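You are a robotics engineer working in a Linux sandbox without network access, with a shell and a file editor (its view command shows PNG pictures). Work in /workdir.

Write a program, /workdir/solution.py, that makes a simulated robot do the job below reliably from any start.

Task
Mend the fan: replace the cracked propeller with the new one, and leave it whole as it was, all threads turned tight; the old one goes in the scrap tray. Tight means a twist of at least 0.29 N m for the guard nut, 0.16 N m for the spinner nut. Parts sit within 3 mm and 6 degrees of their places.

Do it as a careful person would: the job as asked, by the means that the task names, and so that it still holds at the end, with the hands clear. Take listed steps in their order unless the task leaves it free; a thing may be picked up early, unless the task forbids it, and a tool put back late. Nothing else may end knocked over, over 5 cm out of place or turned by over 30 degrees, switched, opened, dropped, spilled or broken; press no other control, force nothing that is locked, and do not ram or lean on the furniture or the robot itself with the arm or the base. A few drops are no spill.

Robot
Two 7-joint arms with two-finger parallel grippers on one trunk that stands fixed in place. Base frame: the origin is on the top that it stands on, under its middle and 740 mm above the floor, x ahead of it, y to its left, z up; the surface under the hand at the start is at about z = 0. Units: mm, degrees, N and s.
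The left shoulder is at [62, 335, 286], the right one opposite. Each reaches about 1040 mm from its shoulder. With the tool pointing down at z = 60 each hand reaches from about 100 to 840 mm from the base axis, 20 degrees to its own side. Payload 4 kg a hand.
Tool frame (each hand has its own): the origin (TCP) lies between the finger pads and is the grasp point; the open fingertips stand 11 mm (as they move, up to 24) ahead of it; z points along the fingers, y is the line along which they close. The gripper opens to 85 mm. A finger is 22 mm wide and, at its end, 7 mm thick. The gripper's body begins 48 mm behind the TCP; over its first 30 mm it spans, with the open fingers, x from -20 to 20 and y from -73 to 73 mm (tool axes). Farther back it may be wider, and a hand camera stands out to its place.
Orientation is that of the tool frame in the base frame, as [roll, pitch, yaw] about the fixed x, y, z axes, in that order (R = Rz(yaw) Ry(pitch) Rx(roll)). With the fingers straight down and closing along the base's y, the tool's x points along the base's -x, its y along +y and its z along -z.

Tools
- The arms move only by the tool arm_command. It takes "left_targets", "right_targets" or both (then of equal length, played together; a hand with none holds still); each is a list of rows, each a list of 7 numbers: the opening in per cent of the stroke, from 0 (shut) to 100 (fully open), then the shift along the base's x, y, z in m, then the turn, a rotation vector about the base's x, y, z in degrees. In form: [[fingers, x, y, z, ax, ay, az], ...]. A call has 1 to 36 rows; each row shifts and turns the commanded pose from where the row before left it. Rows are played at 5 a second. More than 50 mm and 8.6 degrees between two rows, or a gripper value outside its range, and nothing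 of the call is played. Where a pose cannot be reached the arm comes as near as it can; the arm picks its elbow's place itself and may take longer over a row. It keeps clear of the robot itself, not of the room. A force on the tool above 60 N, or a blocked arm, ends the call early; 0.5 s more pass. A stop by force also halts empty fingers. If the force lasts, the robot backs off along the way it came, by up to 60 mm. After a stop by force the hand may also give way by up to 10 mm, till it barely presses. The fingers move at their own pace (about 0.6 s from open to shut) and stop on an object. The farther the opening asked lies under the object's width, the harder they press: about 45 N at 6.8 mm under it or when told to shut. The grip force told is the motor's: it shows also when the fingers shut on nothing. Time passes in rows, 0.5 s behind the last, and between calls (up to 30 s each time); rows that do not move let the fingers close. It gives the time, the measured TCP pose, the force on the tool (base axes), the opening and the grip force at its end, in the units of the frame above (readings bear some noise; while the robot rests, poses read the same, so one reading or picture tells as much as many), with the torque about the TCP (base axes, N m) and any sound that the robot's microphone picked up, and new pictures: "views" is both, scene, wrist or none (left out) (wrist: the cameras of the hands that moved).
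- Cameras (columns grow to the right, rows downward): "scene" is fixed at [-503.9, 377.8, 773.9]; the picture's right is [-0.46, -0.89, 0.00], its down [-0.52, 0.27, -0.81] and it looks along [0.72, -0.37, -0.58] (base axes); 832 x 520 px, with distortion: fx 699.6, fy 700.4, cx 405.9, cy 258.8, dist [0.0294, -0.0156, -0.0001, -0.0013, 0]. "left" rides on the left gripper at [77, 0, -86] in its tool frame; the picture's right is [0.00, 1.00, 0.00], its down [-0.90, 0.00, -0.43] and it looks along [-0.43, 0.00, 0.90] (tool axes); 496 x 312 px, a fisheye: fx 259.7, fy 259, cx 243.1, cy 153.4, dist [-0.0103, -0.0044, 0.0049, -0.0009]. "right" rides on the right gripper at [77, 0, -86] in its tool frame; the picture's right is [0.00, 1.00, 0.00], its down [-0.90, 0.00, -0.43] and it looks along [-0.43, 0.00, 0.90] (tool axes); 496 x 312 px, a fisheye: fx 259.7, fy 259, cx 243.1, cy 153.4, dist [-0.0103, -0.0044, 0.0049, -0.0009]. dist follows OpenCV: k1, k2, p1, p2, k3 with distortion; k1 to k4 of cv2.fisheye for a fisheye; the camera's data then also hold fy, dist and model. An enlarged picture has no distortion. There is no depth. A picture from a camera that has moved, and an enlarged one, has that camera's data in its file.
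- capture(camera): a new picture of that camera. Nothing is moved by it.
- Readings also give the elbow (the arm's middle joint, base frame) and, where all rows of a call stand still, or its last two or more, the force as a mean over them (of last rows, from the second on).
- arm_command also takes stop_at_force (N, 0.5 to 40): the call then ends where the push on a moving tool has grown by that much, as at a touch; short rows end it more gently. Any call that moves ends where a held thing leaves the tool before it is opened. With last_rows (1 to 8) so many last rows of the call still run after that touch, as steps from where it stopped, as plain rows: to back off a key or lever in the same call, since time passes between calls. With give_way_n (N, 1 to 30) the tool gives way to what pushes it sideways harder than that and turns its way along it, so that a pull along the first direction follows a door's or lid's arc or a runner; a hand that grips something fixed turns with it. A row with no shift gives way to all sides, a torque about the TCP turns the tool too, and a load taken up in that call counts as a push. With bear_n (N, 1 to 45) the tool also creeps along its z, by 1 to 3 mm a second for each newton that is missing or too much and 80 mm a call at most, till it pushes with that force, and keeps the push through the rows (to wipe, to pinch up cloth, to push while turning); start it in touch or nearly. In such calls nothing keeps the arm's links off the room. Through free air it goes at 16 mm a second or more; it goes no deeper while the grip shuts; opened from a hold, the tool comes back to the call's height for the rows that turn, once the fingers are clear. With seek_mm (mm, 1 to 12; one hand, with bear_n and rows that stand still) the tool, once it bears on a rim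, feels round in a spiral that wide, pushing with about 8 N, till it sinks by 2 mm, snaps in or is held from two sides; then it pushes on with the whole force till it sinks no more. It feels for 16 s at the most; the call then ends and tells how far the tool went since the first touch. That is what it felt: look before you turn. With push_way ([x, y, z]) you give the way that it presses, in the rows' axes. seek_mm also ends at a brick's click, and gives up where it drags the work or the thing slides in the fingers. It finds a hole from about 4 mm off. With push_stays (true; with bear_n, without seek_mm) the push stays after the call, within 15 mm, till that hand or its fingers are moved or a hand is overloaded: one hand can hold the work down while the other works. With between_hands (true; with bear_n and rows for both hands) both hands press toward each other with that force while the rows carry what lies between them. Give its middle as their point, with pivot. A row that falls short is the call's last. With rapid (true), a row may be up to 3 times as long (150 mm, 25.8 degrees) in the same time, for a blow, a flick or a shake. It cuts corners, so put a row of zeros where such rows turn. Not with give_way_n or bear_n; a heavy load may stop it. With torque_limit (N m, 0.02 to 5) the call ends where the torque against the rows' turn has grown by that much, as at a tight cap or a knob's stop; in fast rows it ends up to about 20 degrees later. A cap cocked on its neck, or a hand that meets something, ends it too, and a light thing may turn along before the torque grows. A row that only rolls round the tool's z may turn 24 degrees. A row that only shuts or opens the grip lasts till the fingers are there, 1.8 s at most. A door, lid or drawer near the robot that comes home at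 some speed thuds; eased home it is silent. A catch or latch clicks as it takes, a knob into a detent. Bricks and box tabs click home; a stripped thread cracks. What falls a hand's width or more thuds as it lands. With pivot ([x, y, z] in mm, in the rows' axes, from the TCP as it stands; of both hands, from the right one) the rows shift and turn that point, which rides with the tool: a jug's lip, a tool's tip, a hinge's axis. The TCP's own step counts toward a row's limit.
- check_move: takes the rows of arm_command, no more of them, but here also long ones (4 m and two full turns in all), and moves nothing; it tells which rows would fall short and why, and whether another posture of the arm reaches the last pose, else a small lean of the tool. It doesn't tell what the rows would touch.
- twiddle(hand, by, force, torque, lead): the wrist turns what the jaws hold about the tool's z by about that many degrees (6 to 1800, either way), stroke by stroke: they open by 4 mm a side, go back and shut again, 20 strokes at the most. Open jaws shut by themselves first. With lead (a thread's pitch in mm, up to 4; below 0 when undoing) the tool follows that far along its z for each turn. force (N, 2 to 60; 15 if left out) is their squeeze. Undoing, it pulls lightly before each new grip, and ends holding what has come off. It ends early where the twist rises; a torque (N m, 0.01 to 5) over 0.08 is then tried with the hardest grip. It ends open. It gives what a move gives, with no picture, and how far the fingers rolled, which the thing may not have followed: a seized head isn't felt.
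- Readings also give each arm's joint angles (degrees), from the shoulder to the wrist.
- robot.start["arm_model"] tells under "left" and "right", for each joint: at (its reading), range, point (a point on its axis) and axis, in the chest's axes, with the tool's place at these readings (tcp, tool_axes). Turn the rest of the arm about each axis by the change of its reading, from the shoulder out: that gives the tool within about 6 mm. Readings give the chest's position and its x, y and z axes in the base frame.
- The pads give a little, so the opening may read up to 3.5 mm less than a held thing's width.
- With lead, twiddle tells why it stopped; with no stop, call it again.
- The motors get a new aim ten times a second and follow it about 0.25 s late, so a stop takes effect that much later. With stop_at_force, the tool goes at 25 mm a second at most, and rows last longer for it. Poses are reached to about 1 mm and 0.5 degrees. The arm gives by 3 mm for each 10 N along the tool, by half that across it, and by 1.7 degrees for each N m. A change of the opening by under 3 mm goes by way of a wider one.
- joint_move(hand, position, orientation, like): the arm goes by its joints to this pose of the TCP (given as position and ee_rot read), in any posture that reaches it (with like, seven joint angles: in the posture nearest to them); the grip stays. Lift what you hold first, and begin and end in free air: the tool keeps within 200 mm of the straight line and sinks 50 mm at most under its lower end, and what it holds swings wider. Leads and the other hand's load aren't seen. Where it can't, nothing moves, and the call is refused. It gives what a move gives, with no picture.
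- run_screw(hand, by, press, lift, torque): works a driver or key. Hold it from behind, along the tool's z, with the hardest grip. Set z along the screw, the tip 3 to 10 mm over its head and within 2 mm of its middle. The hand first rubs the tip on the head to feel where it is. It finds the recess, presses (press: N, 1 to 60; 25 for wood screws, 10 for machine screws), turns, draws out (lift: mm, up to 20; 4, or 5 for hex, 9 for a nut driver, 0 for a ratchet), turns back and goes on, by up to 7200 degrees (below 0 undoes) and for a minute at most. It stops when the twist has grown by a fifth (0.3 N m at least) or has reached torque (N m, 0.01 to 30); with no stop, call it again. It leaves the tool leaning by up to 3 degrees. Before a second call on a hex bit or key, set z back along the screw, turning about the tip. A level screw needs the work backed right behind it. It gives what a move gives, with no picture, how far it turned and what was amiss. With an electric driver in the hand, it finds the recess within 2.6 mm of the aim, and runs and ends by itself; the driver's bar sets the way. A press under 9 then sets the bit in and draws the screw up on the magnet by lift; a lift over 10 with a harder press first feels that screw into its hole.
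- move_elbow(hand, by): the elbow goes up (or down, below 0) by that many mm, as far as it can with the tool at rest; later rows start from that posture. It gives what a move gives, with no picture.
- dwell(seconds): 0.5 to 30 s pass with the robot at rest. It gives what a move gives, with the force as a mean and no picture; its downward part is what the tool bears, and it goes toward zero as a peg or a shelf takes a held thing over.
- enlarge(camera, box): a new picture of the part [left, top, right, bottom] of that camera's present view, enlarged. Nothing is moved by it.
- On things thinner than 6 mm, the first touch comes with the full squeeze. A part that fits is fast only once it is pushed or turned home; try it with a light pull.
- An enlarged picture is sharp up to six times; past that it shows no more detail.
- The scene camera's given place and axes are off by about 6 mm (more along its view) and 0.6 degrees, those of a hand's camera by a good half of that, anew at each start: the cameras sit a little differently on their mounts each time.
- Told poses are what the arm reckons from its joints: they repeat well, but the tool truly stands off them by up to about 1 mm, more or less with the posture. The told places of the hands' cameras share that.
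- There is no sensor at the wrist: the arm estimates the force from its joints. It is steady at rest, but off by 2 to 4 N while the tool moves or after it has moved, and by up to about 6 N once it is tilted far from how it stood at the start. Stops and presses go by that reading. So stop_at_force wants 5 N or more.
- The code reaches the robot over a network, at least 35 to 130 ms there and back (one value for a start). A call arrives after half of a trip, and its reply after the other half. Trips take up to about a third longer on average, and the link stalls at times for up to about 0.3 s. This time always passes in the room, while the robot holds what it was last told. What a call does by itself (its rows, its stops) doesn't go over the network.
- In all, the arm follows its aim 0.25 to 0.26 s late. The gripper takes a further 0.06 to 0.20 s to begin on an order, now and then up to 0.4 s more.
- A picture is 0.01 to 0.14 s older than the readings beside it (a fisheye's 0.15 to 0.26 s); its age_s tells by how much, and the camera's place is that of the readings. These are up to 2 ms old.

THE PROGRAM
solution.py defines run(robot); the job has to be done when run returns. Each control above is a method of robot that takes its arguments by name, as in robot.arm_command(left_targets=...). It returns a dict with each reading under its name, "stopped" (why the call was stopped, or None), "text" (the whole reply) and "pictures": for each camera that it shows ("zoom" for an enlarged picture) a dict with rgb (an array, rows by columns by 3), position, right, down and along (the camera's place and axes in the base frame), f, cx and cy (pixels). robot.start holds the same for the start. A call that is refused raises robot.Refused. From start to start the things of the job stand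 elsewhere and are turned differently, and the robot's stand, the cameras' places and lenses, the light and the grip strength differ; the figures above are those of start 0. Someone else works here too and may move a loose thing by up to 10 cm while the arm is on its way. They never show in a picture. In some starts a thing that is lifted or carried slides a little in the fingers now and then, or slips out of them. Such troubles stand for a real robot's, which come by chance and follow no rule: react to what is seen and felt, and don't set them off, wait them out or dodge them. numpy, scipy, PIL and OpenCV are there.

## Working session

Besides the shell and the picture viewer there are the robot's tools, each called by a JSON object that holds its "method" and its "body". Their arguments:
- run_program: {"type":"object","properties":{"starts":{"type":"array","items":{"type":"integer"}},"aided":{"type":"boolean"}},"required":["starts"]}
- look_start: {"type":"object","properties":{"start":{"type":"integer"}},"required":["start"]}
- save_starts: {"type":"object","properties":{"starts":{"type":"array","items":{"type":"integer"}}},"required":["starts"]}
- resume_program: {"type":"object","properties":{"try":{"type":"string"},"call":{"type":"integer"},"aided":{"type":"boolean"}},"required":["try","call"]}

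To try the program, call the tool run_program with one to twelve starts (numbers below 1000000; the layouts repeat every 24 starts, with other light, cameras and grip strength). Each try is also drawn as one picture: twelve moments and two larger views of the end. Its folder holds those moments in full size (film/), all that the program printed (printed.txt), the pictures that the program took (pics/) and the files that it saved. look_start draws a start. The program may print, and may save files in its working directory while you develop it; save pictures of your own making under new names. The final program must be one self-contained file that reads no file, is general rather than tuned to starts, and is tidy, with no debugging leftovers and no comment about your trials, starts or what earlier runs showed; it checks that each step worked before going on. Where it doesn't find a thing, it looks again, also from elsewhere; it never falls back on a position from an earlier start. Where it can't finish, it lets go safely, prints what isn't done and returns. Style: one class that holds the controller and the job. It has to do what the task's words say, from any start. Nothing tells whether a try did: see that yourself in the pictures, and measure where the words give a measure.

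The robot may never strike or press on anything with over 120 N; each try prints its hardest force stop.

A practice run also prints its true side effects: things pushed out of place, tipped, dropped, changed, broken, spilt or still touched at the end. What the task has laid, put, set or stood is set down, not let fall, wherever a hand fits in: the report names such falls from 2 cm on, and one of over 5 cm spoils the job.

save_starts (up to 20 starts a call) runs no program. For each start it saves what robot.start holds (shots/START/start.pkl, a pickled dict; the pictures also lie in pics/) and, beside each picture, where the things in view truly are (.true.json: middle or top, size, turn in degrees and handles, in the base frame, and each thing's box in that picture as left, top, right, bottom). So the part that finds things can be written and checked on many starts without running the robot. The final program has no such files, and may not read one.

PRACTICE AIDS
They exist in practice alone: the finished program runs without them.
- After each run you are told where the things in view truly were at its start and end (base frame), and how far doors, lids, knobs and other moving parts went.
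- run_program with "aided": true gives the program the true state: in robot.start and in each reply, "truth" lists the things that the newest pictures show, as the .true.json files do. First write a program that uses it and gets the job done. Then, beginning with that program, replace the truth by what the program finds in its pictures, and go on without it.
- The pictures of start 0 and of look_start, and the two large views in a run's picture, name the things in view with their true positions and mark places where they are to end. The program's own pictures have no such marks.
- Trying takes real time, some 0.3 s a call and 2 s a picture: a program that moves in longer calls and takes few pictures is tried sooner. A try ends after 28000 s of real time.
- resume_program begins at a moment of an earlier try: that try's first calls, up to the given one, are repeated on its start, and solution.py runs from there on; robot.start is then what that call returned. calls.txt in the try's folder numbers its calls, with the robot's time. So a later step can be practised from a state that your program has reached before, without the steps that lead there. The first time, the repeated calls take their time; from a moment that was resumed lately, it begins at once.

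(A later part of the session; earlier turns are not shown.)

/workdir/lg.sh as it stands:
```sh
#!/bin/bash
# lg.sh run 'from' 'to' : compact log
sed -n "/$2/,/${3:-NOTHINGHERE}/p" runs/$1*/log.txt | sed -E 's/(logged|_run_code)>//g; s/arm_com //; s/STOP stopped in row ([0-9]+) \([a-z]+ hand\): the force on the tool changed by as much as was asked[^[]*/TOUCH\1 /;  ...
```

{"method": "resume_program", "body": {"try": "016_start0", "call": 338, "aided": true}}

```text
start 0: the program ran to its end; ended at 1236 s after 192 calls; force stops 0; side effects: none; picture: runs/019_start0/film.png
truly, at the start (base frame, mm): lower wire guard middle [160.0, 50.0, 90.0], turned -90.0 degrees; new propeller middle [66.0, -162.0, 13.0], turned 22.0 degrees; domed wire guard middle [160.0, 50.0, 137.0], turned -90.0 degrees; guard nut middle [160.0, 50.0, 79.0], turned -90.0 degrees; spinner nut middle [160.0, 50.0, 135.0], turned -90.0 degrees; rim pin middle [232.0, -22.0, 111.0], turned -90.0 degrees; rim pin middle [232.0, 122.0, 111.0], turned -90.0 degrees; rim pin middle [88.0, 122.0, 111.0], turned -90.0 degrees; rim pin middle [88.0, -22.0, 111.0], turned -90.0 degrees; cracked propeller middle [157.0, 45.0, 107.0], turned -90.0 degrees; scrap top [301.0, -189.0, 4.0], turned -78.0 degrees; leaflet middle [452.0, 170.0, 133.0], turned -78.0 degrees; scrap tray middle [301.0, -189.0, 15.0], turned -78.0 degrees
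truly, at the end (base frame, mm): lower wire guard middle [160.0, 50.0, 90.0], turned -90.0 degrees; new propeller middle [163.0, 55.0, 107.0], turned 87.0 degrees; thrust washer middle [160.0, 50.0, 123.0], turned -92.0 degrees; domed wire guard middle [160.0, 50.0, 137.0], turned -90.0 degrees; guard nut middle [160.0, 50.0, 79.0], turned -98.0 degrees; spinner nut middle [160.0, 50.0, 135.0], turned 102.0 degrees; rim pin middle [232.0, -22.0, 111.0], turned -90.0 degrees; rim pin middle [232.0, 122.0, 112.0], turned -91.0 degrees; rim pin middle [88.0, 122.0, 111.0], turned -90.0 degrees; rim pin middle [88.0, -22.0, 111.0], turned -91.0 degrees; cracked propeller middle [295.0, -190.0, 17.0], turned -134.0 degrees; scrap top [301.0, -189.0, 4.0], turned -78.0 degrees; scrap tray middle [301.0, -189.0, 15.0], turned -78.0 degrees
The fan is mended.
calls 530 pics 37 t 1235.8
```

```bash
cd /workdir && ./lg.sh 019 '= screw the' | grep -v "settle>\|rise>\|rest>" | head -70
```

```text
===== screw the spinner nut on wall 92047 t 762.8
340 t=768.6 r fly>swing  p [520.1,-200.7,322.7] r [179.9,0.3,-59.1] F [-0.8,-0.8,1.0] w 46.4 q [18,23,3,74,-2,83,-73]  
341 t=770.5 r fly>move  p [520.2,-200.3,88.5] r [179.9,0.2,-59.0] F [-0.6,-1.0,0.8] w 46.4 q [18,38,3,97,-3,45,-72]  
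342 enlarge right look>look pic 19
343 t=771.6 r reach_for>move  p [519.0,-200.5,52.3] r [179.9,0.2,-59.0] F [-2.0,-0.6,0.8] w 46.4 q [17,41,2,99,-2,40,-73]  
344 t=773.4 r lower>move {'saf': 6} p [519.7,-200.9,27.8] r [179.9,0.2,-59.0] F [-2.2,-1.0,1.4] w 46.4 q [17,44,2,100,-2,37,-72]  
346 t=775.7 r close_on>grip  p [519.6,-200.2,27.6] r [-179.9,-0.1,-59.4] F [-1.6,-1.2,1.0] w 28.3 q [17,44,2,100,-2,36,-73]  
   load spinner nut [-0.02  0.   27.6 ] foot [ 519.55 -200.27    0.  ]
347 t=777.5 r lift>move  p [519.5,-199.8,47.1] r [-179.9,-0.1,-59.4] F [-1.7,-1.1,0.2] w 28.3 q [17,42,2,100,-2,39,-73]  
349 t=783.8 r fly>swing  p [158.4,48.6,323.4] r [-179.9,0.1,75.3] F [-1.1,-0.9,0.8] w 28.3 q [49,14,-34,90,8,79,-8]  
350 t=785.4 r fly>move  p [158.8,47.9,186.4] r [180.0,0.0,75.4] F [-1.5,-1.5,1.3] w 28.3 q [50,23,-33,106,15,55,-15]  
351 t=786.3 r fit>move  p [158.0,48.5,170.6] r [180.0,0.0,75.4] F [-1.0,-0.7,0.5] w 28.3 q [51,24,-32,108,16,52,-16]  
353 t=788.8 r lower>move {'saf': 6} p [159.5,48.2,158.9] r [180.0,0.0,75.3] F [-1.0,-1.0,2.0] w 28.3 q [52,25,-32,109,17,50,-17] TOUCH5 
354 t=789.8 r lower>move {'saf': 6} p [159.5,48.2,158.9] r [180.0,0.0,75.3] F [-0.7,-0.9,1.7] w 28.3 q [52,25,-32,109,17,50,-17] TOUCH2 
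355 t=813.3 twiddle r screw_on_spinner_nut>tighten>twiddle {'force': 30,'by': 360,'lead': 1.0,'torque': 0.23} p [159.6,48.7,158.0] r [179.9,-0.3,-104.7] F [-1.8,-1.4,1.6] w 42.0 q [95,23,26,110,-13,50
356 t=818.6 r screw_on_spinner_nut>tighten>swing  p [159.7,48.7,157.8] r [179.7,0.1,75.7] F [-1.7,-1.4,0.8] w 42.0 q [61,23,-19,109,10,49,-10]  
358 t=843.1 twiddle r screw_on_spinner_nut>tighten>twiddle {'force': 30,'by': 360,'lead': 1.0,'torque': 0.23} p [159.3,48.9,157.4] r [-179.8,0.2,-104.7] F [-1.7,-0.6,0.5] w 42.0 q [95,23,26,111,-13,49
359 t=848.5 r screw_on_spinner_nut>tighten>swing  p [158.7,48.8,157.7] r [179.8,0.0,75.7] F [-2.2,-2.0,0.3] w 42.0 q [61,23,-19,109,10,49,-10]  
360 t=872.0 twiddle r screw_on_spinner_nut>tighten>twiddle {'force': 30,'by': 360,'lead': 1.0,'torque': 0.23} p [159.5,49.1,156.8] r [179.9,-0.4,-104.7] F [-1.2,-1.2,1.0] w 42.0 q [95,23,26,110,-13,50
361 t=877.4 r screw_on_spinner_nut>tighten>swing  p [160.1,49.3,156.6] r [179.9,0.3,75.6] F [-1.1,-0.6,1.5] w 42.0 q [61,24,-19,109,10,49,-10]  
363 t=901.9 twiddle r screw_on_spinner_nut>tighten>twiddle {'force': 30,'by': 360,'lead': 1.0,'torque': 0.23} p [159.5,49.0,155.8] r [-179.9,0.2,-104.5] F [-1.6,-0.6,1.9] w 42.0 q [95,23,26,111,-13,49
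364 t=907.2 r screw_on_spinner_nut>tighten>swing  p [159.7,49.0,155.8] r [179.7,0.2,75.3] F [-0.8,-0.9,1.3] w 42.0 q [61,24,-19,109,11,49,-10]  
366 t=931.7 twiddle r screw_on_spinner_nut>tighten>twiddle {'force': 30,'by': 360,'lead': 1.0,'torque': 0.23} p [159.3,49.5,154.9] r [-179.8,0.0,-104.5] F [-2.3,-0.6,0.6] w 42.0 q [95,23,27,111,-14,49
367 t=937.1 r screw_on_spinner_nut>tighten>swing  p [159.5,49.7,154.9] r [179.8,0.1,75.2] F [-1.5,-0.2,1.9] w 42.0 q [61,24,-19,109,10,49,-10]  
369 t=969.5 twiddle r screw_on_spinner_nut>tighten>twiddle {'force': 30,'by': 360,'lead': 1.0,'torque': 0.23} p [159.1,49.4,154.3] r [179.8,-0.3,-41.6] F [-1.5,-0.4,1.0] w 42.4 q [87,23,16,110,-8,49,-
370 t=970.9 r screw_on_spinner_nut>move  p [158.5,48.1,190.0] r [179.8,-0.3,-41.6] F [-1.3,-1.1,0.8] w 42.4 q [88,19,17,107,-6,55,-110]  
===== fit the dome wall 92285 t 970.9
372 t=977.0 r fly>swing  p [324.8,-485.8,322.7] r [179.9,0.3,-30.5] F [-1.2,-1.3,1.0] w 62.4 q [20,-1,50,104,1,77,0]  
373 t=978.8 r fly>move  p [324.8,-486.1,133.2] r [179.8,0.3,-30.5] F [-1.5,-1.1,1.5] w 62.4 q [5,19,45,127,-20,41,24]  
374 enlarge right look>look pic 20
375 t=979.9 r reach_for>move  p [326.2,-486.9,97.6] r [179.8,0.3,-30.5] F [-1.5,-0.2,2.5] w 62.4 q [1,25,41,130,-28,35,31]  
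377 t=982.6 r lower>move {'saf': 6} p [324.7,-486.6,74.7] r [179.9,-0.2,-30.0] F [-2.1,-0.8,0.0] w 62.0 q [-3,27,36,132,-33,30,36]  
379 t=985.4 r close_on>grip  p [325.3,-486.5,74.6] r [-179.7,0.2,-30.5] F [-3.1,0.0,3.3] w 40.4 q [-4,28,36,131,-33,30,36]  
   load dome [ 0.34  0.   74.6 ] foot [ 325.4  -486.49    0.  ]
380 t=987.2 r lift>move  p [325.4,-486.5,94.6] r [-179.7,0.2,-30.5] F [-1.8,-0.7,-1.5] w 40.4 q [0,25,40,130,-29,34,32]  
381 capture right fit_dome>look>look pic 21
383 t=994.1 r fly>swing  p [158.2,48.2,364.0] r [-179.8,0.1,74.3] F [-0.9,-0.9,0.1] w 40.4 q [74,11,-2,84,0,85,-1]  
384 t=995.6 r fly>move  p [158.6,47.2,220.8] r [-179.8,0.1,74.2] F [-0.6,-0.8,0.7] w 40.4 q [76,16,1,104,0,60,0]  
385 t=996.6 r fit_dome>fit>move  p [158.5,47.7,205.4] r [-179.8,0.1,74.2] F [-2.5,-0.5,0.8] w 40.4 q [76,18,0,106,0,57,0]  
387 t=999.8 r lower>move {'saf': 6} p [158.9,48.0,178.9] r [179.8,0.2,74.8] F [-1.1,-1.5,1.4] w 40.4 q [76,20,0,108,0,52,-1] TOUCH8 
388 t=1001.0 r fit_dome>let_go>grip  p [158.9,48.0,178.8] r [179.8,0.2,74.8] F [-2.1,-1.4,1.2] w 62.8 q [76,20,0,108,0,52,-1]  
389 t=1002.5 r fit_dome>let_go>move  p [159.1,47.8,223.8] r [179.8,0.2,74.8] F [-2.0,-1.3,1.4] w 62.8 q [75,16,0,103,0,60,-1]  
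===== push pin 1 in wall 92321 t 1002.5
392 t=1009.9 joint_m r fly>rest  p [340.2,-329.7,430.4] r [180.0,-0.3,-0.2] F [-1.9,-0.5,1.2] w 62.8 q [6,-5,5,88,0,96,-1]  
393 t=1011.3 l fly>swing  p [307.5,488.8,322.4] r [-179.8,-0.2,32.7] F [1.5,0.3,-0.1] w 27.6 q [-14,-2,18,106,1,76,-1]  
394 t=1013.5 l fly>move  p [307.4,489.1,70.0] r [-179.8,-0.2,32.6] F [0.3,-0.7,-0.1] w 27.6 q [-22,24,13,134,-13,23,14]  
395 enlarge left look>look pic 22
396 t=1014.7 l push_pin>pick_up_pin>move  p [308.0,488.7,46.7] r [-179.8,-0.2,32.7] F [1.3,-0.1,0.3] w 27.6 q [-25,28,10,135,-16,18,16]  
398 t=1017.4 l lower>move {'saf': 6} p [309.2,489.1,25.7] r [-179.8,-0.3,32.7] F [0.3,0.8,-0.1] w 27.6 q [-27,32,8,135,-17,13,17]  
399 t=1018.8 l close_on>grip  p [309.1,489.1,25.6] r [-179.8,-0.3,32.7] F [0.2,0.9,0.0] w 5.6 q [-27,32,8,135,-17,13,17]  
   load pin 1 [ 1.55 -0.   25.61] foot [310.36 490.27   0.  ]
400 t=1020.3 l lift>move  p [308.7,489.0,41.0] r [-179.8,-0.3,32.7] F [0.9,0.9,-1.1] w 5.6 q [-25,29,10,135,-16,16,16]  
402 t=1027.7 l push_pin>fly>swing  p [381.2,13.8,361.1] r [-179.4,-45.4,-90.4] F [-0.1,3.1,-0.6] w 5.6 q [15,6,-1,107,-50,62,97]  
404 t=1031.0 r push_pin>draw_near>swing  p [380.4,-79.6,428.2] r [-135.2,0.2,0.5] F [-4.8,-2.0,0.7] w 27.6 q [8,2,2,99,-46,79,4]  
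405 t=1032.2 r push_pin>move  p [379.4,-33.1,418.1] r [-135.2,0.2,0.5] F [-4.0,-1.9,1.7] w 27.6 q [12,3,-1,99,-46,72,0]  
406 enlarge right push_pin>look>look pic 23
407 t=1033.5 r push_pin>move  p [380.0,-69.0,381.9] r [-134.9,0.1,0.3] F [-4.2,-2.8,0.1] w 27.6 q [8,4,1,106,-48,72,10]  
408 enlarge right push_pin>look>look pic 24
409 t=1034.7 r push_pin>move  p [379.5,-43.1,392.9] r [-135.0,0.1,0.4] F [-4.4,-2.1,0.4] w 27.6 q [11,4,-1,104,-48,70,5]  
411 t=1037.0 r push_pin>move  p [379.9,-29.3,379.1] r [-135.0,0.1,-0.1] F [-4.4,-1.7,0.5] w 27.6 q [12,5,-2,105,-48,66,5]  
412 t=1038.3 r close_on>grip  p [380.0,-29.4,379.2] r [-135.0,0.1,-0.1] F [-3.9,-1.4,0.5] w 15.6 q [12,5,-2,105,-48,66,5]  
   load pin 1 [ 0.09 -0.   40.06] foot [380.09  -0.97 350.98]
413 t=1039.7 l push_pin>let_go>grip  p [381.3,14.0,361.4] r [-179.8,-44.7,-90.1] F [0.0,2.2,-0.6] w 27.9 q [16,6,-1,107,-49,62,96]  
414 t=1041.3 l push_pin>let_go>move  p [381.4,46.2,392.9] r [-179.7,-44.7,-90.1] F [-0.4,2.6,-0.6] w 27.9 q [12,4,1,104,-47,70,95]  
416 t=1051.6 r fly>swing  p [87.8,119.7,328.9] r [179.9,0.4,135.2] F [-0.8,-1.3,1.9] w 15.6 q [63,23,-36,78,14,84,36]  
417 t=1053.2 r fly>move  p [88.0,119.1,172.3] r [180.0,0.4,135.2] F [-2.0,-0.6,1.1] w 15.6 q [64,32,-33,96,20,58,30]  
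418 t=1054.2 r push_pin>fit>move  p [88.1,119.6,157.2] r [180.0,0.4,135.2] F [-2.2,-1.3,1.6] w 15.6 q [65,33,-33,98,21,56,30]  
420 t=1056.9 r lower>move {'saf': 16} p [87.6,120.6,138.0] r [179.9,-0.1,135.2] F [-0.5,-0.7,10.6] w 15.6 q [65,34,-32,99,22,53,29]  ['heard: snap']
421 t=1058.5 r push_pin>let_go>grip  p [87.5,120.5,137.9] r [179.9,0.0,135.2] F [-2.1,-0.3,2.6] w 27.9 q [65,34,-32,99,22,53,29]  
422 t=1060.0 r push_pin>let_go>move  p [87.7,119.9,179.8] r [179.9,-0.1,135.2] F [-1.1,-1.7,1.1] w 27.9 q [64,31,-34,96,20,59,31]  
```

View /workdir/runs/019_start0/film.png

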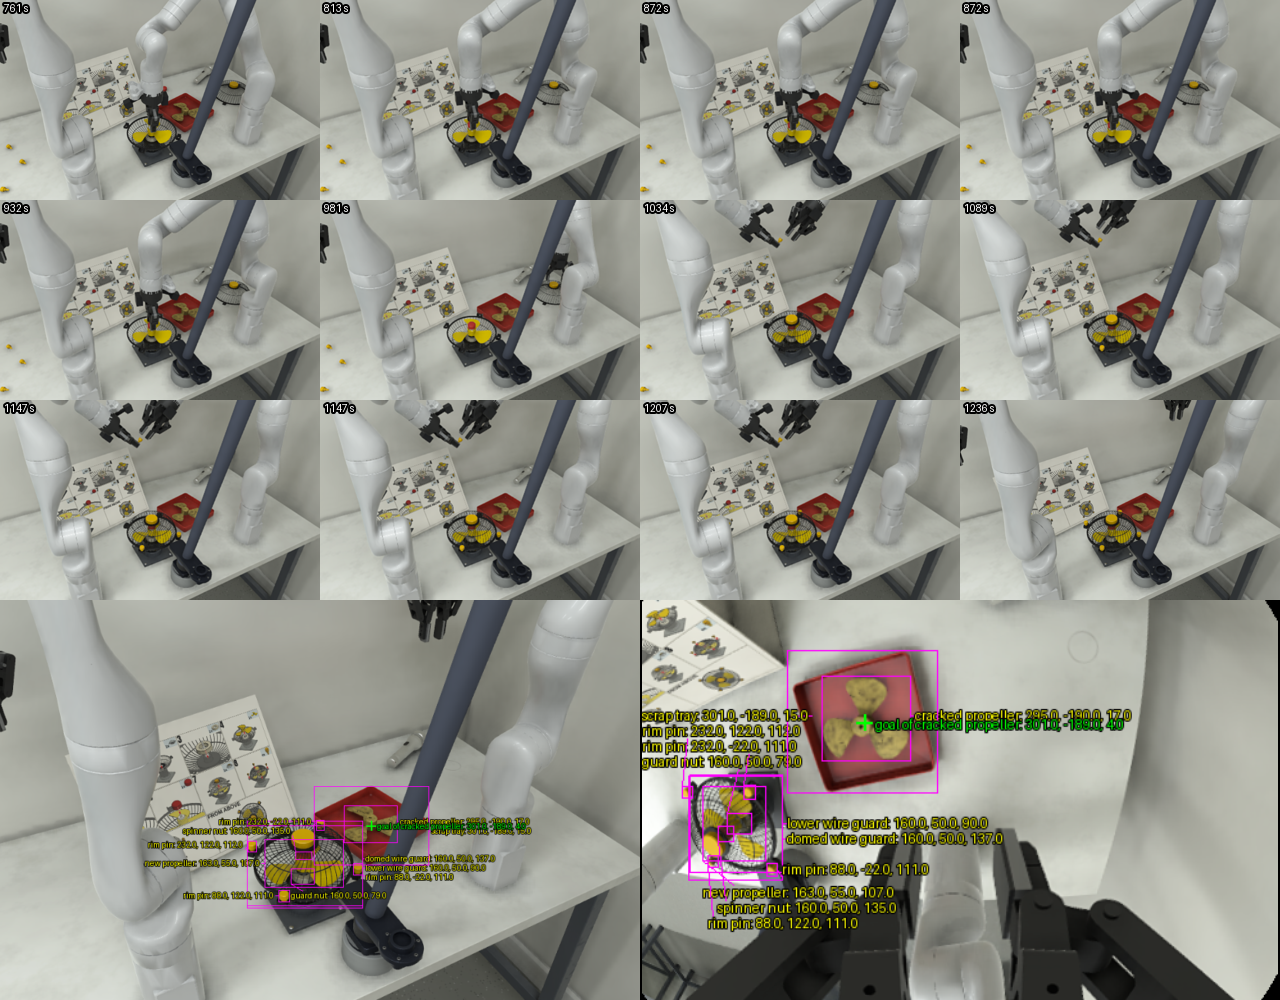

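```bash
cd /workdir && ls runs | tail -5 && W=260 ./lg.sh 019 '= screw the' | grep "twiddle" | tail -2 | cut -c1-60; grep twiddle runs/019_start0/log.txt | tail -2 | sed 's/.* q \[/q [/'; ./lg.sh 019 '= push pin 2' | grep "=====\|saf\|load\|seek\|!!!"
```

```text
015_start46
016_start0
017_start0
018_start0
019_start0
366 t=931.7 twiddle r screw_on_spinner_nut>tighten>twiddle {
369 t=969.5 twiddle r screw_on_spinner_nut>tighten>twiddle {
q [95, 23, 27, 111, -14, 49, -166]  ['fingers rolled: 360.0', 'strokes: 3']
q [87, 23, 16, 110, -8, 49, -109] STOP the twist at the wrist rose to the torque asked for ['fingers rolled: 324.0', 'strokes: 4']
===== push pin 2 in wall 92393 t 1060.0
431 t=1074.0 l lower>move {'saf': 6} p [414.0,529.1,24.6] r [-179.9,0.2,29.3] F [-0.1,1.0,-0.1] w 27.9 q [-24,39,8,114,-11,28,11]  
   load pin 2 [ 1.63 -0.   25.1 ] foot [415.99 529.81   0.  ]
   load pin 2 [-0.24 -0.   39.81] foot [380.41  -0.97 352.04]
454 t=1112.1 r lower>move {'saf': 16} p [87.4,-23.4,138.5] r [-179.8,-0.2,44.7] F [-1.9,-1.3,15.2] w 15.6 q [59,18,-31,125,14,40,-56]  ['heard: snap']
===== push pin 3 in wall 92472 t 1115.2
465 t=1128.1 l lower>move {'saf': 6} p [214.8,549.7,25.3] r [-180.0,0.0,54.4] F [0.2,1.6,0.6] w 27.9 q [-51,31,5,140,-16,10,17]  
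   load pin 3 [ 2.08  0.   25.3 ] foot [216.13 551.31   0.  ]
   load pin 3 [ 0.5  -0.   39.65] foot [380.3   -0.88 351.24]
489 t=1170.1 r lower>move {'saf': 16} p [231.9,-23.5,137.3] r [179.9,0.0,135.1] F [-2.1,-2.3,11.5] w 15.6 q [45,21,-20,118,10,42,64]  ['heard: snap']
===== push pin 4 in wall 92564 t 1173.3
500 t=1187.0 l lower>move {'saf': 6} p [324.3,598.6,24.7] r [-179.9,-0.1,45.8] F [0.4,0.8,-0.3] w 27.9 q [-40,37,7,120,-11,24,10]  
   load pin 4 [ 2.09 -0.   26.01] foot [325.73 600.46   0.  ]
   load pin 4 [ 0.12  0.   39.94] foot [379.47   0.16 351.38]
525 t=1227.0 r lower>move {'saf': 16} p [230.7,120.3,138.0] r [-179.8,0.0,44.8] F [-4.0,-0.1,8.2] w 15.6 q [62,34,-10,94,7,53,-30]  ['heard: snap']
```

```bash
cd /workdir && ls && cat build.sh && cat p3_dev.py && wc -l p1_vision.py p2_job.py && nproc && free -g
```

```text
__pycache__
build.sh
dev2.py
devlib.py
ed.py
lg.sh
mk.sh
mk2.sh
mont.py
p1_vision.py
p2_job.py
p3_dev.py
pics
pv.py
runs
shots
solution.py
start0
t1.py
t2.py
t3.py
t4.py
t5.py
t6.py
t7.py
v
#!/bin/bash
# build.sh final | dev [state.pkl [count]]
cd /workdir
if [ "$1" = final ]; then cat p1_vision.py p2_job.py > solution.py
else (cat p1_vision.py p2_job.py p3_dev.py; echo "RESUME, COUNT = '$2', ${3:-99}") > solution.py; fi
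python3 -m py_compile solution.py && wc -l solution.py


# ---- development only ----
import pickle, traceback, sys, os
np.set_printoptions(precision=2, suppress=True, linewidth=200)
class Dev(FanMender):
    def __init__(s, robot):
        s.f = open('log.txt', 'w'); s.n = 0; s.np = 0; s.t = 0
        if RESUME: s.robot = robot; s.readings = dict(robot.start)
        else: super().__init__(robot)
    def log(s, *a):
        print(*a, file=s.f, flush=True)
    def call(s, control, **k):
        s.n += 1
        st = [f.name for f in traceback.extract_stack() if f.name not in ('call', 'follow', 'run', 'attempt', '<module>')][-4:]
        try:
            r = super().call(control, **k)
        except Exception as e:
            s.log(s.n, control, 'REFUSED', e, st); raise
        s.t = r.get('time_s', s.t)
        h = k.get('hand') or k.get('camera') or ('left' if 'left_targets' in k else 'right')
        extra = [l for l in r['text'].split('\n') if not l.startswith(('stop', 'left_', 'right_', 'chest', 'time_s', 'left joints', 'right joints'))]
        opt = {a: b for a, b in k.items() if not a.endswith('targets') and a not in ('hand', 'camera', 'position', 'orientation', 'like')}
        if control in ('capture', 'enlarge'):
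            s.np += 1
            s.log(s.n, control, h, '>'.join(st), 'pic', s.np)
            T = r.get('truth'); T = T['things'] if isinstance(T, dict) else T
            if T: s.log('      * ' + ' | '.join(f"{t['name'][:7]} {[int(v) for v in t['centre']]} {t['yaw']:.0f} t{t['tilt']}" for t in T if 'centre' in t and t['name'][:4] not in ('lowe', 'leaf', 'guar')))
        else:
            L = s.readings
            s.log(s.n, f"t={s.t}", control[:7], h[0], '>'.join(st), opt or '', 'p', L[h + '_position'], 'r', L[h + '_ee_rot'], 'F', L[h + '_wrist_force'], 'w', L[h + '_gripper_width'], 'q', [round(q) for q in L[h + '_joint angles']], ('STOP ' + str(r['stopped'])[:150]) if r.get('stopped') else '', extra or '')
        return r
    def look(s, camera, point=None, half=None):
        pic = super().look(camera, point, half)
        meta = {k: v for k, v in pic.items() if k != 'rgb'}
        meta.update(point=point, half=half, pose=s.pose(camera) if camera != 'scene' else None)
        pickle.dump(meta, open(f'look{s.np:03d}.pkl', 'wb'))
        cv2.imwrite(f'look{s.np:03d}.png', pic['rgb'][..., ::-1])
        return pic
    def attempt(s, title, step):
        s.log('=====', title, 'wall', round(os.times().elapsed) % 100000, 't', s.t)
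        s.title = title
        st = {k: v for k, v in s.__dict__.items() if k not in ('robot', 'f', 'views', 'steps')}
        st['views'] = []
        pickle.dump(st, open(f'state{s.n:04d}.pkl', 'wb'))
        def logged():
            try: step()
            except (RuntimeError, s.robot.Refused) as e:
                s.log('!!!!!', e); raise
        return super().attempt(title, logged)
    def gauge(s, hand):
        super().gauge(hand); s.log('   fit', s.fault[hand], s.axis[hand], s.lugs[hand])
    def close_on(s, hand, name, foot, width, tilt=0):
        super().close_on(hand, name, foot, width, tilt); s.log('   load', name, s.load[hand].foot, 'foot', foot)
def run(robot):
    d = Dev(robot)
    if RESUME:
        st = pickle.load(open(RESUME, 'rb')); now = d.readings
        d.__dict__.update(st); d.readings = now
        steps = d.steps(); i = [t for t, _ in steps].index(st['title'])
        d.steps = lambda: steps[i:i + COUNT]
    try:
        d.run()
    except Exception:
        d.log(traceback.format_exc()); print(traceback.format_exc()[-600:])
    print('calls', d.n, 'pics', d.np, 't', d.t)
  347 p1_vision.py
  750 p2_job.py
 1097 total
2
               total        used        free      shared  buff/cache   available
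Mem:               3           0           3           0           0           3
Swap:              0           0           0
```

```bash
cd /workdir && sed -n 1,420p p2_job.py
```

```text
HANDS = ('left', 'right')
OTHER = {'left': 'right', 'right': 'left'}
SIDE = {'left': 1, 'right': -1}
BASE = {hand: np.array([60.0, 330.0 * SIDE[hand]]) for hand in HANDS}
SHOULDER_Z, WRIST, FINGERTIP = 286.0, 309.5, 23.3
UP = np.array([0.0, 0.0, 1.0])
CRUISE = 290.0  # the lowest point of a hand or its load travels above all that stands on the table
# Balls round the hand and wrist: x, y, z in the tool frame, and radius.
HAND_BALLS = np.array([(0, 25, 0, 18), (0, -25, 0, 18), (0, 45, -50, 22), (0, -45, -50, 22),
                       (80, 0, -95, 32), (0, 0, -120, 45), (0, 0, -210, 48), (0, 0, -300, 50)], float)
TABLE = grid((0, 0), 1000, 5.0)

# width: between the pads; gap: the opening on the way; bite: height over the part's foot of the
# point between the fingertips; seat: the foot's height in the fan; entry: how far over the seat
# it begins to go on; top: height of its bore or knob edge; radius: the room that it needs.
Part = namedtuple('Part', 'width gap bite seat entry top radius')
PARTS = {'dome': Part(41.2, 62, 54.7, 103.7, 20, 63.8, 112),
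         'spinner nut': Part(29.2, 46, 7.5, 125, 11, 18.5, 16),
         'washer': Part(21.8, 36, 4.3, 120, 16, 5, 12),
         'old propeller': Part(30.5, 48, 21.5, 94, 42, 26, 80),
         'new propeller': Part(30.5, 48, 21.5, 94, 42, 26, 80),
         'guard nut': Part(48, 64, 4.5, 73, 0, 12, 24),
         'pin': Part(15.4, 28, 20, 97, 14, 26, 16)}
COLOURS = {'old propeller': 'ochre', 'new propeller': 'lemon'}
BITE = np.array([0.0, 0.0, 20.0])
SHANK_WIDTH, LYING_PIN = 5.6, np.array([2.0, 0.0, 25.3])
MEETING = np.array([380.0, 0.0, 350.0])
GUARD_TORQUE, SPINNER_TORQUE = 0.37, 0.23
TRIES = 4


def kind(name):
    return 'pin' if name.startswith('pin') else name


class FanMender:
    """Takes the fan apart, swaps the propeller and builds the fan up again.

    A step that does not come off raises RuntimeError and is then tried afresh.
    """

    def __init__(self, robot):
        self.robot = robot
        self.readings = dict(robot.start)
        pictures = robot.start['pictures']
        self.gains = {camera: white_balance(pic['rgb']) for camera, pic in pictures.items()}
        self.first = {hand: (pictures[hand], *self.pose(hand)) for hand in HANDS}
        self.fault = {camera: np.zeros(6) for camera in pictures}
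        self.aim = {hand: self.pose(hand) for hand in HANDS}
        self.gap = dict.fromkeys(HANDS, 85.0)
        self.load = dict.fromkeys(HANDS)
        self.resting = dict.fromkeys(HANDS, False)
        self.heard = ''
        self.views = []
        self.fan = self.main = self.bare = self.blade = None
        self.axis, self.lugs = {}, {}  # the fan's axis and its pins' bearing, as each arm reckons them
        self.holes = {}
        self.where = {}  # last known places of the things that are not in the fan
        self.turn = {}

    # Readings and pictures

    def call(self, control, **arguments):
        reply = getattr(self.robot, control)(**arguments)
        self.readings.update({key: value for key, value in reply.items() if key.startswith(HANDS)})
        self.heard += ' '.join(line for line in reply['text'].splitlines() if line.startswith('heard'))
        return reply

    def pose(self, hand):
        return (np.array(self.readings[hand + '_position'], float),
                Rot.from_euler('xyz', self.readings[hand + '_ee_rot'], degrees=True))

    def width(self, hand):
        return self.readings[hand + '_gripper_width']

    def look(self, camera, point=None, half=None):
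        """A picture; with a point, a hand camera's enlarged one of so many mm round that point."""
        if point is None:
            pic = self.call('capture', camera=camera)['pictures'][camera]
        else:
            lens, position, rotation = self.first[camera]
            now, turned = self.pose(camera)
            seen_first = position + (rotation * turned.inv()).apply(point - now)
            size = np.array(lens['rgb'].shape[1::-1])
            span = np.clip(lens['f'] * half / norm(seen_first - lens['position']), 42, size[1] / 2)
            middle = np.clip(project(corrected(lens, self.fault[camera]), seen_first), span, size - span)
            box = [int(edge) for edge in (*(middle - span), *(middle + span))]
            pic = self.call('enlarge', camera=camera, box=box)['pictures']['zoom']
        return corrected({**pic, 'gains': self.gains[camera]}, self.fault[camera])

    # Motion

    def follow(self, hand, poses, **options):
        """Plays the tool through the poses; False if a touch ended the move."""
        rows, (position, rotation) = [], self.aim[hand]
        for ahead, turned in poses:
            rows.append([self.gap[hand] / 0.85, *((ahead - position) / 1000).tolist(),
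                         *(turned * rotation.inv()).as_rotvec(degrees=True).tolist()])
            position, rotation = ahead, turned
        self.aim[hand], self.resting[hand] = (position, rotation), False
        for first in range(0, len(rows), 36):
            reply = self.call('arm_command', **{hand + '_targets': rows[first:first + 36]}, **options)
            short = 'out of reach' in reply['text']
            if short or reply['stopped'] or 'bear_n' in options:
                self.aim[hand] = self.pose(hand)
            self.check_load(hand)
            if reply['stopped'] and options:
                return False
            if reply['stopped'] or (short and norm(self.pose(hand)[0] - poses[min(first + 35, len(rows) - 1)][0]) > 8):
                raise RuntimeError(f'the {hand} arm did not get through')
        return True

    def move(self, hand, position, rotation=None, step=40, **options):
        """Goes straight to a pose."""
        start, facing = self.aim[hand]
        turn = np.zeros(3) if rotation is None else (facing.inv() * rotation).as_rotvec(degrees=True)
        count = int(max(norm(position - start) / step, norm(turn) / 8)) + 1
        shares = [*np.arange(1, count + 1) / count, 1]
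        return self.follow(hand, [(start + share * (position - start),
                                   facing * Rot.from_rotvec(share * turn, degrees=True))
                                  for share in shares], **options)

    def settle(self, hand, position, rotation):
        """Steers out most of what the measured pose still lacks of the wanted one."""
        for slack in (0.7, 1.0):
            now, facing = self.pose(hand)
            shift, turn = position - now, (rotation * facing.inv()).as_rotvec(degrees=True)
            if norm(shift) > slack or norm(turn) > slack:
                self.move(hand, self.aim[hand][0] + 0.7 * shift,
                          Rot.from_rotvec(0.7 * turn, degrees=True) * self.aim[hand][1])

    def grip(self, hand, gap):
        self.gap[hand] = gap
        self.follow(hand, [self.aim[hand]] * 2)

    def cruise(self, hand):
        load = self.load[hand]
        return CRUISE + max(FINGERTIP + 10, load.foot[2] if load else 0)

    def swing(self, hand, position, rotation):
        """Goes round the arm's own base to a pose, turning the wrist the way that it has room for."""
        start, facing = self.aim[hand]
        ends = [(heading(p[:2] - BASE[hand]), norm(p[:2] - BASE[hand]), p[2]) for p in (start, position)]
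        yaws = [heading(r.apply((1, 0, 0))) for r in (facing, rotation)]
        twist = -SIDE[hand] * self.readings[hand + '_joint angles'][6]
        spin = ends[1][0] - ends[0][0] + wrap(yaws[1] - ends[1][0]) - twist
        spin += wrap(yaws[1] - yaws[0] - spin)
        rest = ((Rot.from_euler('z', spin, degrees=True) * facing).inv() * rotation).as_rotvec(degrees=True)
        change = np.subtract(ends[1], ends[0])
        length = norm([np.radians(change[0]) * max(ends[0][1], ends[1][1]), *change[1:]])
        count = int(max(length / 40, (abs(spin) + norm(rest)) / 8)) + 1
        poses = []
        for share in [*np.arange(1, count + 1) / count, 1]:
            bearing, radius, z = ends[0] + share * change
            poses.append((at(BASE[hand] + radius * unit(bearing), z),
                          Rot.from_euler('z', share * spin, degrees=True) * facing
                          * Rot.from_rotvec(share * rest, degrees=True)))
        self.follow(hand, poses)

    def rise(self, hand):
        position = self.aim[hand][0]
        if position[2] < self.cruise(hand) - 3:
            self.move(hand, at(position, self.cruise(hand)))

    def fly(self, hand, position, rotation):
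        """Takes the tool up, over the things on the table, and down to a pose in free air."""
        self.rest(OTHER[hand])
        self.rise(hand)
        self.swing(hand, at(position, max(position[2], self.cruise(hand))), rotation)
        if position[2] < self.cruise(hand):
            self.move(hand, position)

    def rest(self, hand):
        """Brings an arm up and to its own side, out of the other one's way."""
        if self.resting[hand]:
            return
        crowded = self.fan is not None and norm(self.fan - BASE[hand]) < 320
        bearing = 30 * SIDE[hand] * crowded
        position, rotation = at(BASE[hand] + 280 * unit(bearing), 430), down(bearing)
        self.rise(hand)
        self.swing(hand, position, rotation)
        if abs(self.readings[hand + '_joint angles'][2]) > 25 and not self.load[hand]:
            self.call('joint_move', hand=hand, position=position.tolist(),
                      orientation=rotation.as_euler('xyz', degrees=True).tolist(),
                      like=[-bearing, -4.5, 0, 88.4, 0, 96, 0])
            self.aim[hand] = self.pose(hand)
        self.resting[hand] = True

    def lower(self, hand, z, force=6):
        """Lowers the tool gently to a height or till it touches; returns how far short it ended.

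        The force reading is rough, so an early touch counts only when a second try gets no farther.
        """
        short = self.pose(hand)[0][2] - z
        for _ in range(3):
            free = self.move(hand, self.aim[hand][0] - short * UP, step=5, stop_at_force=force)
            before, short = short, self.pose(hand)[0][2] - z
            if free or short < 4.5 or short > before - 0.7:
                break
        return short

    # Room for the hands

    def distance_from(self, taken):
        return cv2.distanceTransform((~taken).astype(np.uint8), cv2.DIST_L2, 5) * 5

    def near(self, xy, radius):
        return np.linalg.norm(TABLE - xy, axis=2) < radius

    def map_table(self):
        """Notes how far each cell lies from whatever is neither bare table nor a known thing."""
        known = self.near(self.fan, 165) | self.near((0, 0), 140)
        for xy in (*BASE.values(), *self.where.values()):
            known |= self.near(xy, 150)
        self.room = self.distance_from(opened(~(self.bare | known), 3))

    def clearance(self, position, rotation):
        """The least gap between the hand and the robot's own posts or what else stands tall."""
        balls = position + rotation.apply(HAND_BALLS[:, :3])
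        posts = [((0, 0), 25, 2000), ((0, 0), 75, 130), (BASE['left'], 55, 480), (BASE['right'], 55, 480)]
        gaps = [np.maximum(np.linalg.norm(balls[:, :2] - xy, axis=1) - radius, balls[:, 2] - top)
                for xy, radius, top in posts]
        columns, rows = np.round((balls[:, :2] - TABLE[0, 0]) / 5).astype(int).clip(0, len(TABLE) - 1).T
        gaps.append(np.maximum(self.room[rows, columns], balls[:, 2] - CRUISE + 20))
        return (np.min(gaps, axis=0) - HAND_BALLS[:, 3]).min()

    def stance(self, hand, point, offset, tilt=0, yaws=None):
        """Merit and rotation of the best way to bring a point of the tool to a point of the room."""
        bearing = heading(point[:2] - BASE[hand])
        best = (-np.inf, None)
        for yaw in bearing + np.arange(-120, 121, 15) if yaws is None else yaws:
            rotation = down(yaw, tilt)
            position = point - rotation.apply(offset)
            wrist = position - rotation.apply((0, 0, WRIST)) - at(BASE[hand], SHOULDER_Z)
            high = wrist + max(CRUISE + offset[2] + 10 - position[2], 0) * UP
            twist = abs(wrap(yaw - bearing))
            if twist < 150 and abs(bearing) < 135 and norm(wrist) > 249 and norm(high) < 724:
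                merit = min(self.clearance(position, rotation), 30) - twist / 12
                best = max(best, (merit, rotation), key=lambda option: option[0])
        return best

    def free_spot(self, hand, name):
        """Room and place of the best patch of bare table for a part within a hand's reach."""
        radius = PARTS[kind(name)].radius
        taken = ~self.bare | self.near(self.fan, 150)
        for other, xy in self.where.items():
            if other != name:
                taken |= self.near(xy, 135 if other == 'tray' else PARTS[kind(other)].radius)
        room = np.minimum(self.distance_from(taken) - radius, self.room - max(radius, 50))
        offsets = TABLE - BASE[hand]
        reach = np.linalg.norm(offsets, axis=2)
        handy = (reach > 265) & (reach < 520) & (offsets[..., 0] > -0.2 * reach) & (TABLE[..., 1] * SIDE[hand] > 100)
        merit = np.where(handy, np.minimum(room, 80) - np.linalg.norm(offsets - (300, 0), axis=2) / 15, -np.inf)
        best = np.unravel_index(merit.argmax(), merit.shape)
        return room[best], TABLE[best]

    # Looking round

    def survey(self):
        """Finds the fan, the tray, the new propeller and the bare table."""
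        for hand in HANDS:
            self.rest(hand)
        self.views = [self.look('scene')]
        self.bare = np.zeros(TABLE.shape[:2], bool)
        for hand in HANDS:
            for tilt in (16, -12):
                self.move(hand, self.aim[hand][0], down(0, tilt))
                self.views.append(self.look(hand))
                self.bare |= bare_table(self.views[-1], TABLE)
        sightings = [sighting for view in self.views for sighting in find_fan(view)]
        if not sightings:
            raise RuntimeError('the fan is not in sight')
        votes = [[axis for pins, axis in sightings if norm(axis - first) < 35 for _ in range(1 + pins)]
                 for _, first in sightings]
        self.fan = np.median(max(votes, key=len), axis=0)
        self.main = max(HANDS, key=lambda hand: norm(self.fan - BASE[hand]))
        self.map_table()

    def gauge(self, hand):
        """Looks at the fan from three sides, which places it and trues the hand's camera."""
        self.fault[hand] = np.zeros(6)
        bearing = heading(self.fan - BASE[hand])
        self.gap[hand] = 85
        self.fly(hand, at(self.fan, 330), down(bearing))
        pics = [self.look(hand)]
        axis = find_knob(pics[0], self.fan, 60)
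        if axis is None:
            raise RuntimeError('the knob of the guard is not in sight')
        self.views.append(pics[0])
        self.bare |= bare_table(pics[0], TABLE)
        yaws = [self.stance(hand, at(axis, 225), np.zeros(3), yaws=bearing + side * np.array([50, 65, 80]))[1]
                for side in (-1, 1)]
        self.move(hand, at(axis, 225))
        for rotation in yaws:
            self.swing(hand, at(axis, 225), rotation)
            pics.append(self.look(hand))
        fit = calibrate(pics, axis)
        if fit is None:
            raise RuntimeError('the views of the fan do not agree')
        self.fault[hand], self.axis[hand], self.lugs[hand] = fit
        self.fan = self.axis[hand]

    def find_loose_things(self):
        for name in ('tray', 'new propeller'):
            self.where[name] = self.search(name)
        self.map_table()

    def sightings(self, pic, name, near, reach):
        """Places and bearings at which a picture shows a loose thing, the likeliest first."""
        if name == 'tray':
            found = [(xy, 0) for quality, xy in find_tray(pic, near, reach) if quality > 0.88]
        elif name.endswith('propeller'):
            found = [(xy, blade) for quality, xy, blade in find_propellers(pic, near, reach, COLOURS[name])
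                     if quality > 0.6]
        elif name == 'dome':
            found = [(xy, 0) for xy in find_round(pic, near, reach, KNOB_RADIUS, PARTS[name].top, 'orange')]
        elif name == 'spinner nut':
            found = [(xy, 0) for xy in find_round(pic, near, reach, 14.8, 12, 'red')]
        elif name == 'washer':
            found = [(xy, 0) for xy in find_bores(pic, near, reach, PARTS[name].top, 'pale')]
        else:
            others = [xy for other, xy in self.where.items() if other != name and kind(other) == 'pin']
            found = [(xy, head) for xy, head in find_lying_pins(pic, near, reach, 8)
                     if nearest(others, xy, 8) is None]
        return sorted((place for place in found if norm(place[0] - near) <= reach),
                      key=lambda place: norm(place[0] - near))

    def search(self, name):
        """Place of a loose thing: from above where it last was, else from all over the table."""
        last = self.where.get(name)
        if last is None:
            found = [xy for view in self.views for xy, _ in self.sightings(view, name, np.array((200, 0)), 750)]
            if found:
                return min(found, key=lambda xy: sum(norm(xy - other) for other in found))
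        stations = [BASE[hand] + radius * unit(bearing * SIDE[hand]) for hand in HANDS
                    for radius, bearing in ((200, 0), (420, 0), (240, -65), (440, -40), (240, 65), (420, 35))]
        if last is not None:
            stations = [last, *sorted(stations, key=lambda xy: norm(xy - last))]
        for xy in stations:
            hand = min(HANDS, key=lambda hand: norm(xy - BASE[hand]))
            bearing, radius = heading(xy - BASE[hand]), np.clip(norm(xy - BASE[hand]), 200, 560)
            self.gap[hand] = 85
            self.fly(hand, at(BASE[hand] + radius * unit(bearing), 340), down(bearing, 6))
            large = name == 'tray' or name.endswith('propeller')
            pic = self.look(hand) if large else self.look(hand, at(xy, 0), 170)
            found = self.sightings(pic, name, xy, 350 if large else 200)
            if found:
                return found[0][0]
        raise RuntimeError(f'the {name} is not in sight')

    # Holding things

    def check_load(self, hand):
        load = self.load[hand]
        if load and self.width(hand) < 0.6 * load.width:
            self.load[hand] = None
            self.where[load.name] = self.pose(hand)[0][:2]
            raise RuntimeError(f'the {load.name} slipped from the fingers')

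    def close_on(self, hand, name, foot, width, tilt=0):
        """Shuts the fingers on a part whose foot is at that point, and notes how it is held."""
        self.grip(hand, 0)
        if not width - 3 < self.width(hand) < width + 5:
            self.grip(hand, PARTS[kind(name)].gap)
            raise RuntimeError(f'the fingers did not shut on the {name}')
        position, rotation = self.pose(hand)
        self.load[hand] = SimpleNamespace(name=name, width=width, tilt=tilt, turn=0,
                                          foot=rotation.inv().apply(foot - position) * (1, 0, 1))

    def foot(self, hand):
        position, rotation = self.pose(hand)
        return position + rotation.apply(self.load[hand].foot)

    def let_go(self, hand):
        """Opens the fingers and draws them back."""
        load, self.load[hand] = self.load[hand], None
        self.grip(hand, PARTS[kind(load.name)].gap)
        position, rotation = self.aim[hand]
        self.move(hand, position - rotation.apply((0, 0, 45)), step=15)

    def reach_for(self, hand, name, foot, rotation, tilt=0):
        """Comes down on an upright part from just above it and takes hold."""
        part = PARTS[kind(name)]
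        position = foot + part.bite * UP - rotation.apply(BITE)
        self.move(hand, position + (part.top - part.bite + 14) * UP, rotation)
        self.settle(hand, position + (part.top - part.bite + 14) * UP, rotation)
        if self.lower(hand, position[2]) > 2.5:
            raise RuntimeError(f'the fingers met something above the {name}')
        self.settle(hand, position, rotation)
        self.close_on(hand, name, foot, part.width, tilt)

    def lift(self, hand, by):
        self.move(hand, self.aim[hand][0] + by * UP, step=5)

    def choose(self, name, places, hands=HANDS):
        """The hand and the tilt of the tool that serve best for an upright part at all the places."""
        options = []
        for hand in hands:
            for tilt in (0, -8, -15, -22):
                merits = [self.stance(hand, foot + PARTS[name].bite * UP, BITE, tilt)[0] for foot in places]
                far = max(norm(foot[:2] - BASE[hand]) for foot in places)
                options.append((min(merits) + 2 * tilt - far / 10, hand, tilt))
        merit, hand, tilt = max(options)
        if merit == -np.inf:
            raise RuntimeError(f'no hand can reach the {name}')
        return hand, tilt

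    def pick_up(self, name, hands=HANDS):
        """Picks an upright part off the table to put it on the fan; returns the hand that has it."""
        part = PARTS[name]
        for _ in range(TRIES):
            xy = self.where[name]
            hand, tilt = self.choose(name, [at(xy, 0), at(self.fan, part.seat)], hands)
            rotation = self.stance(hand, at(xy, part.bite), BITE, tilt)[1]
            self.gap[hand] = part.gap
            self.fly(hand, at(xy, part.top + 50) - rotation.apply(BITE), rotation)
            xy = self.find_closely(hand, name, xy)
            if xy is not None:
```

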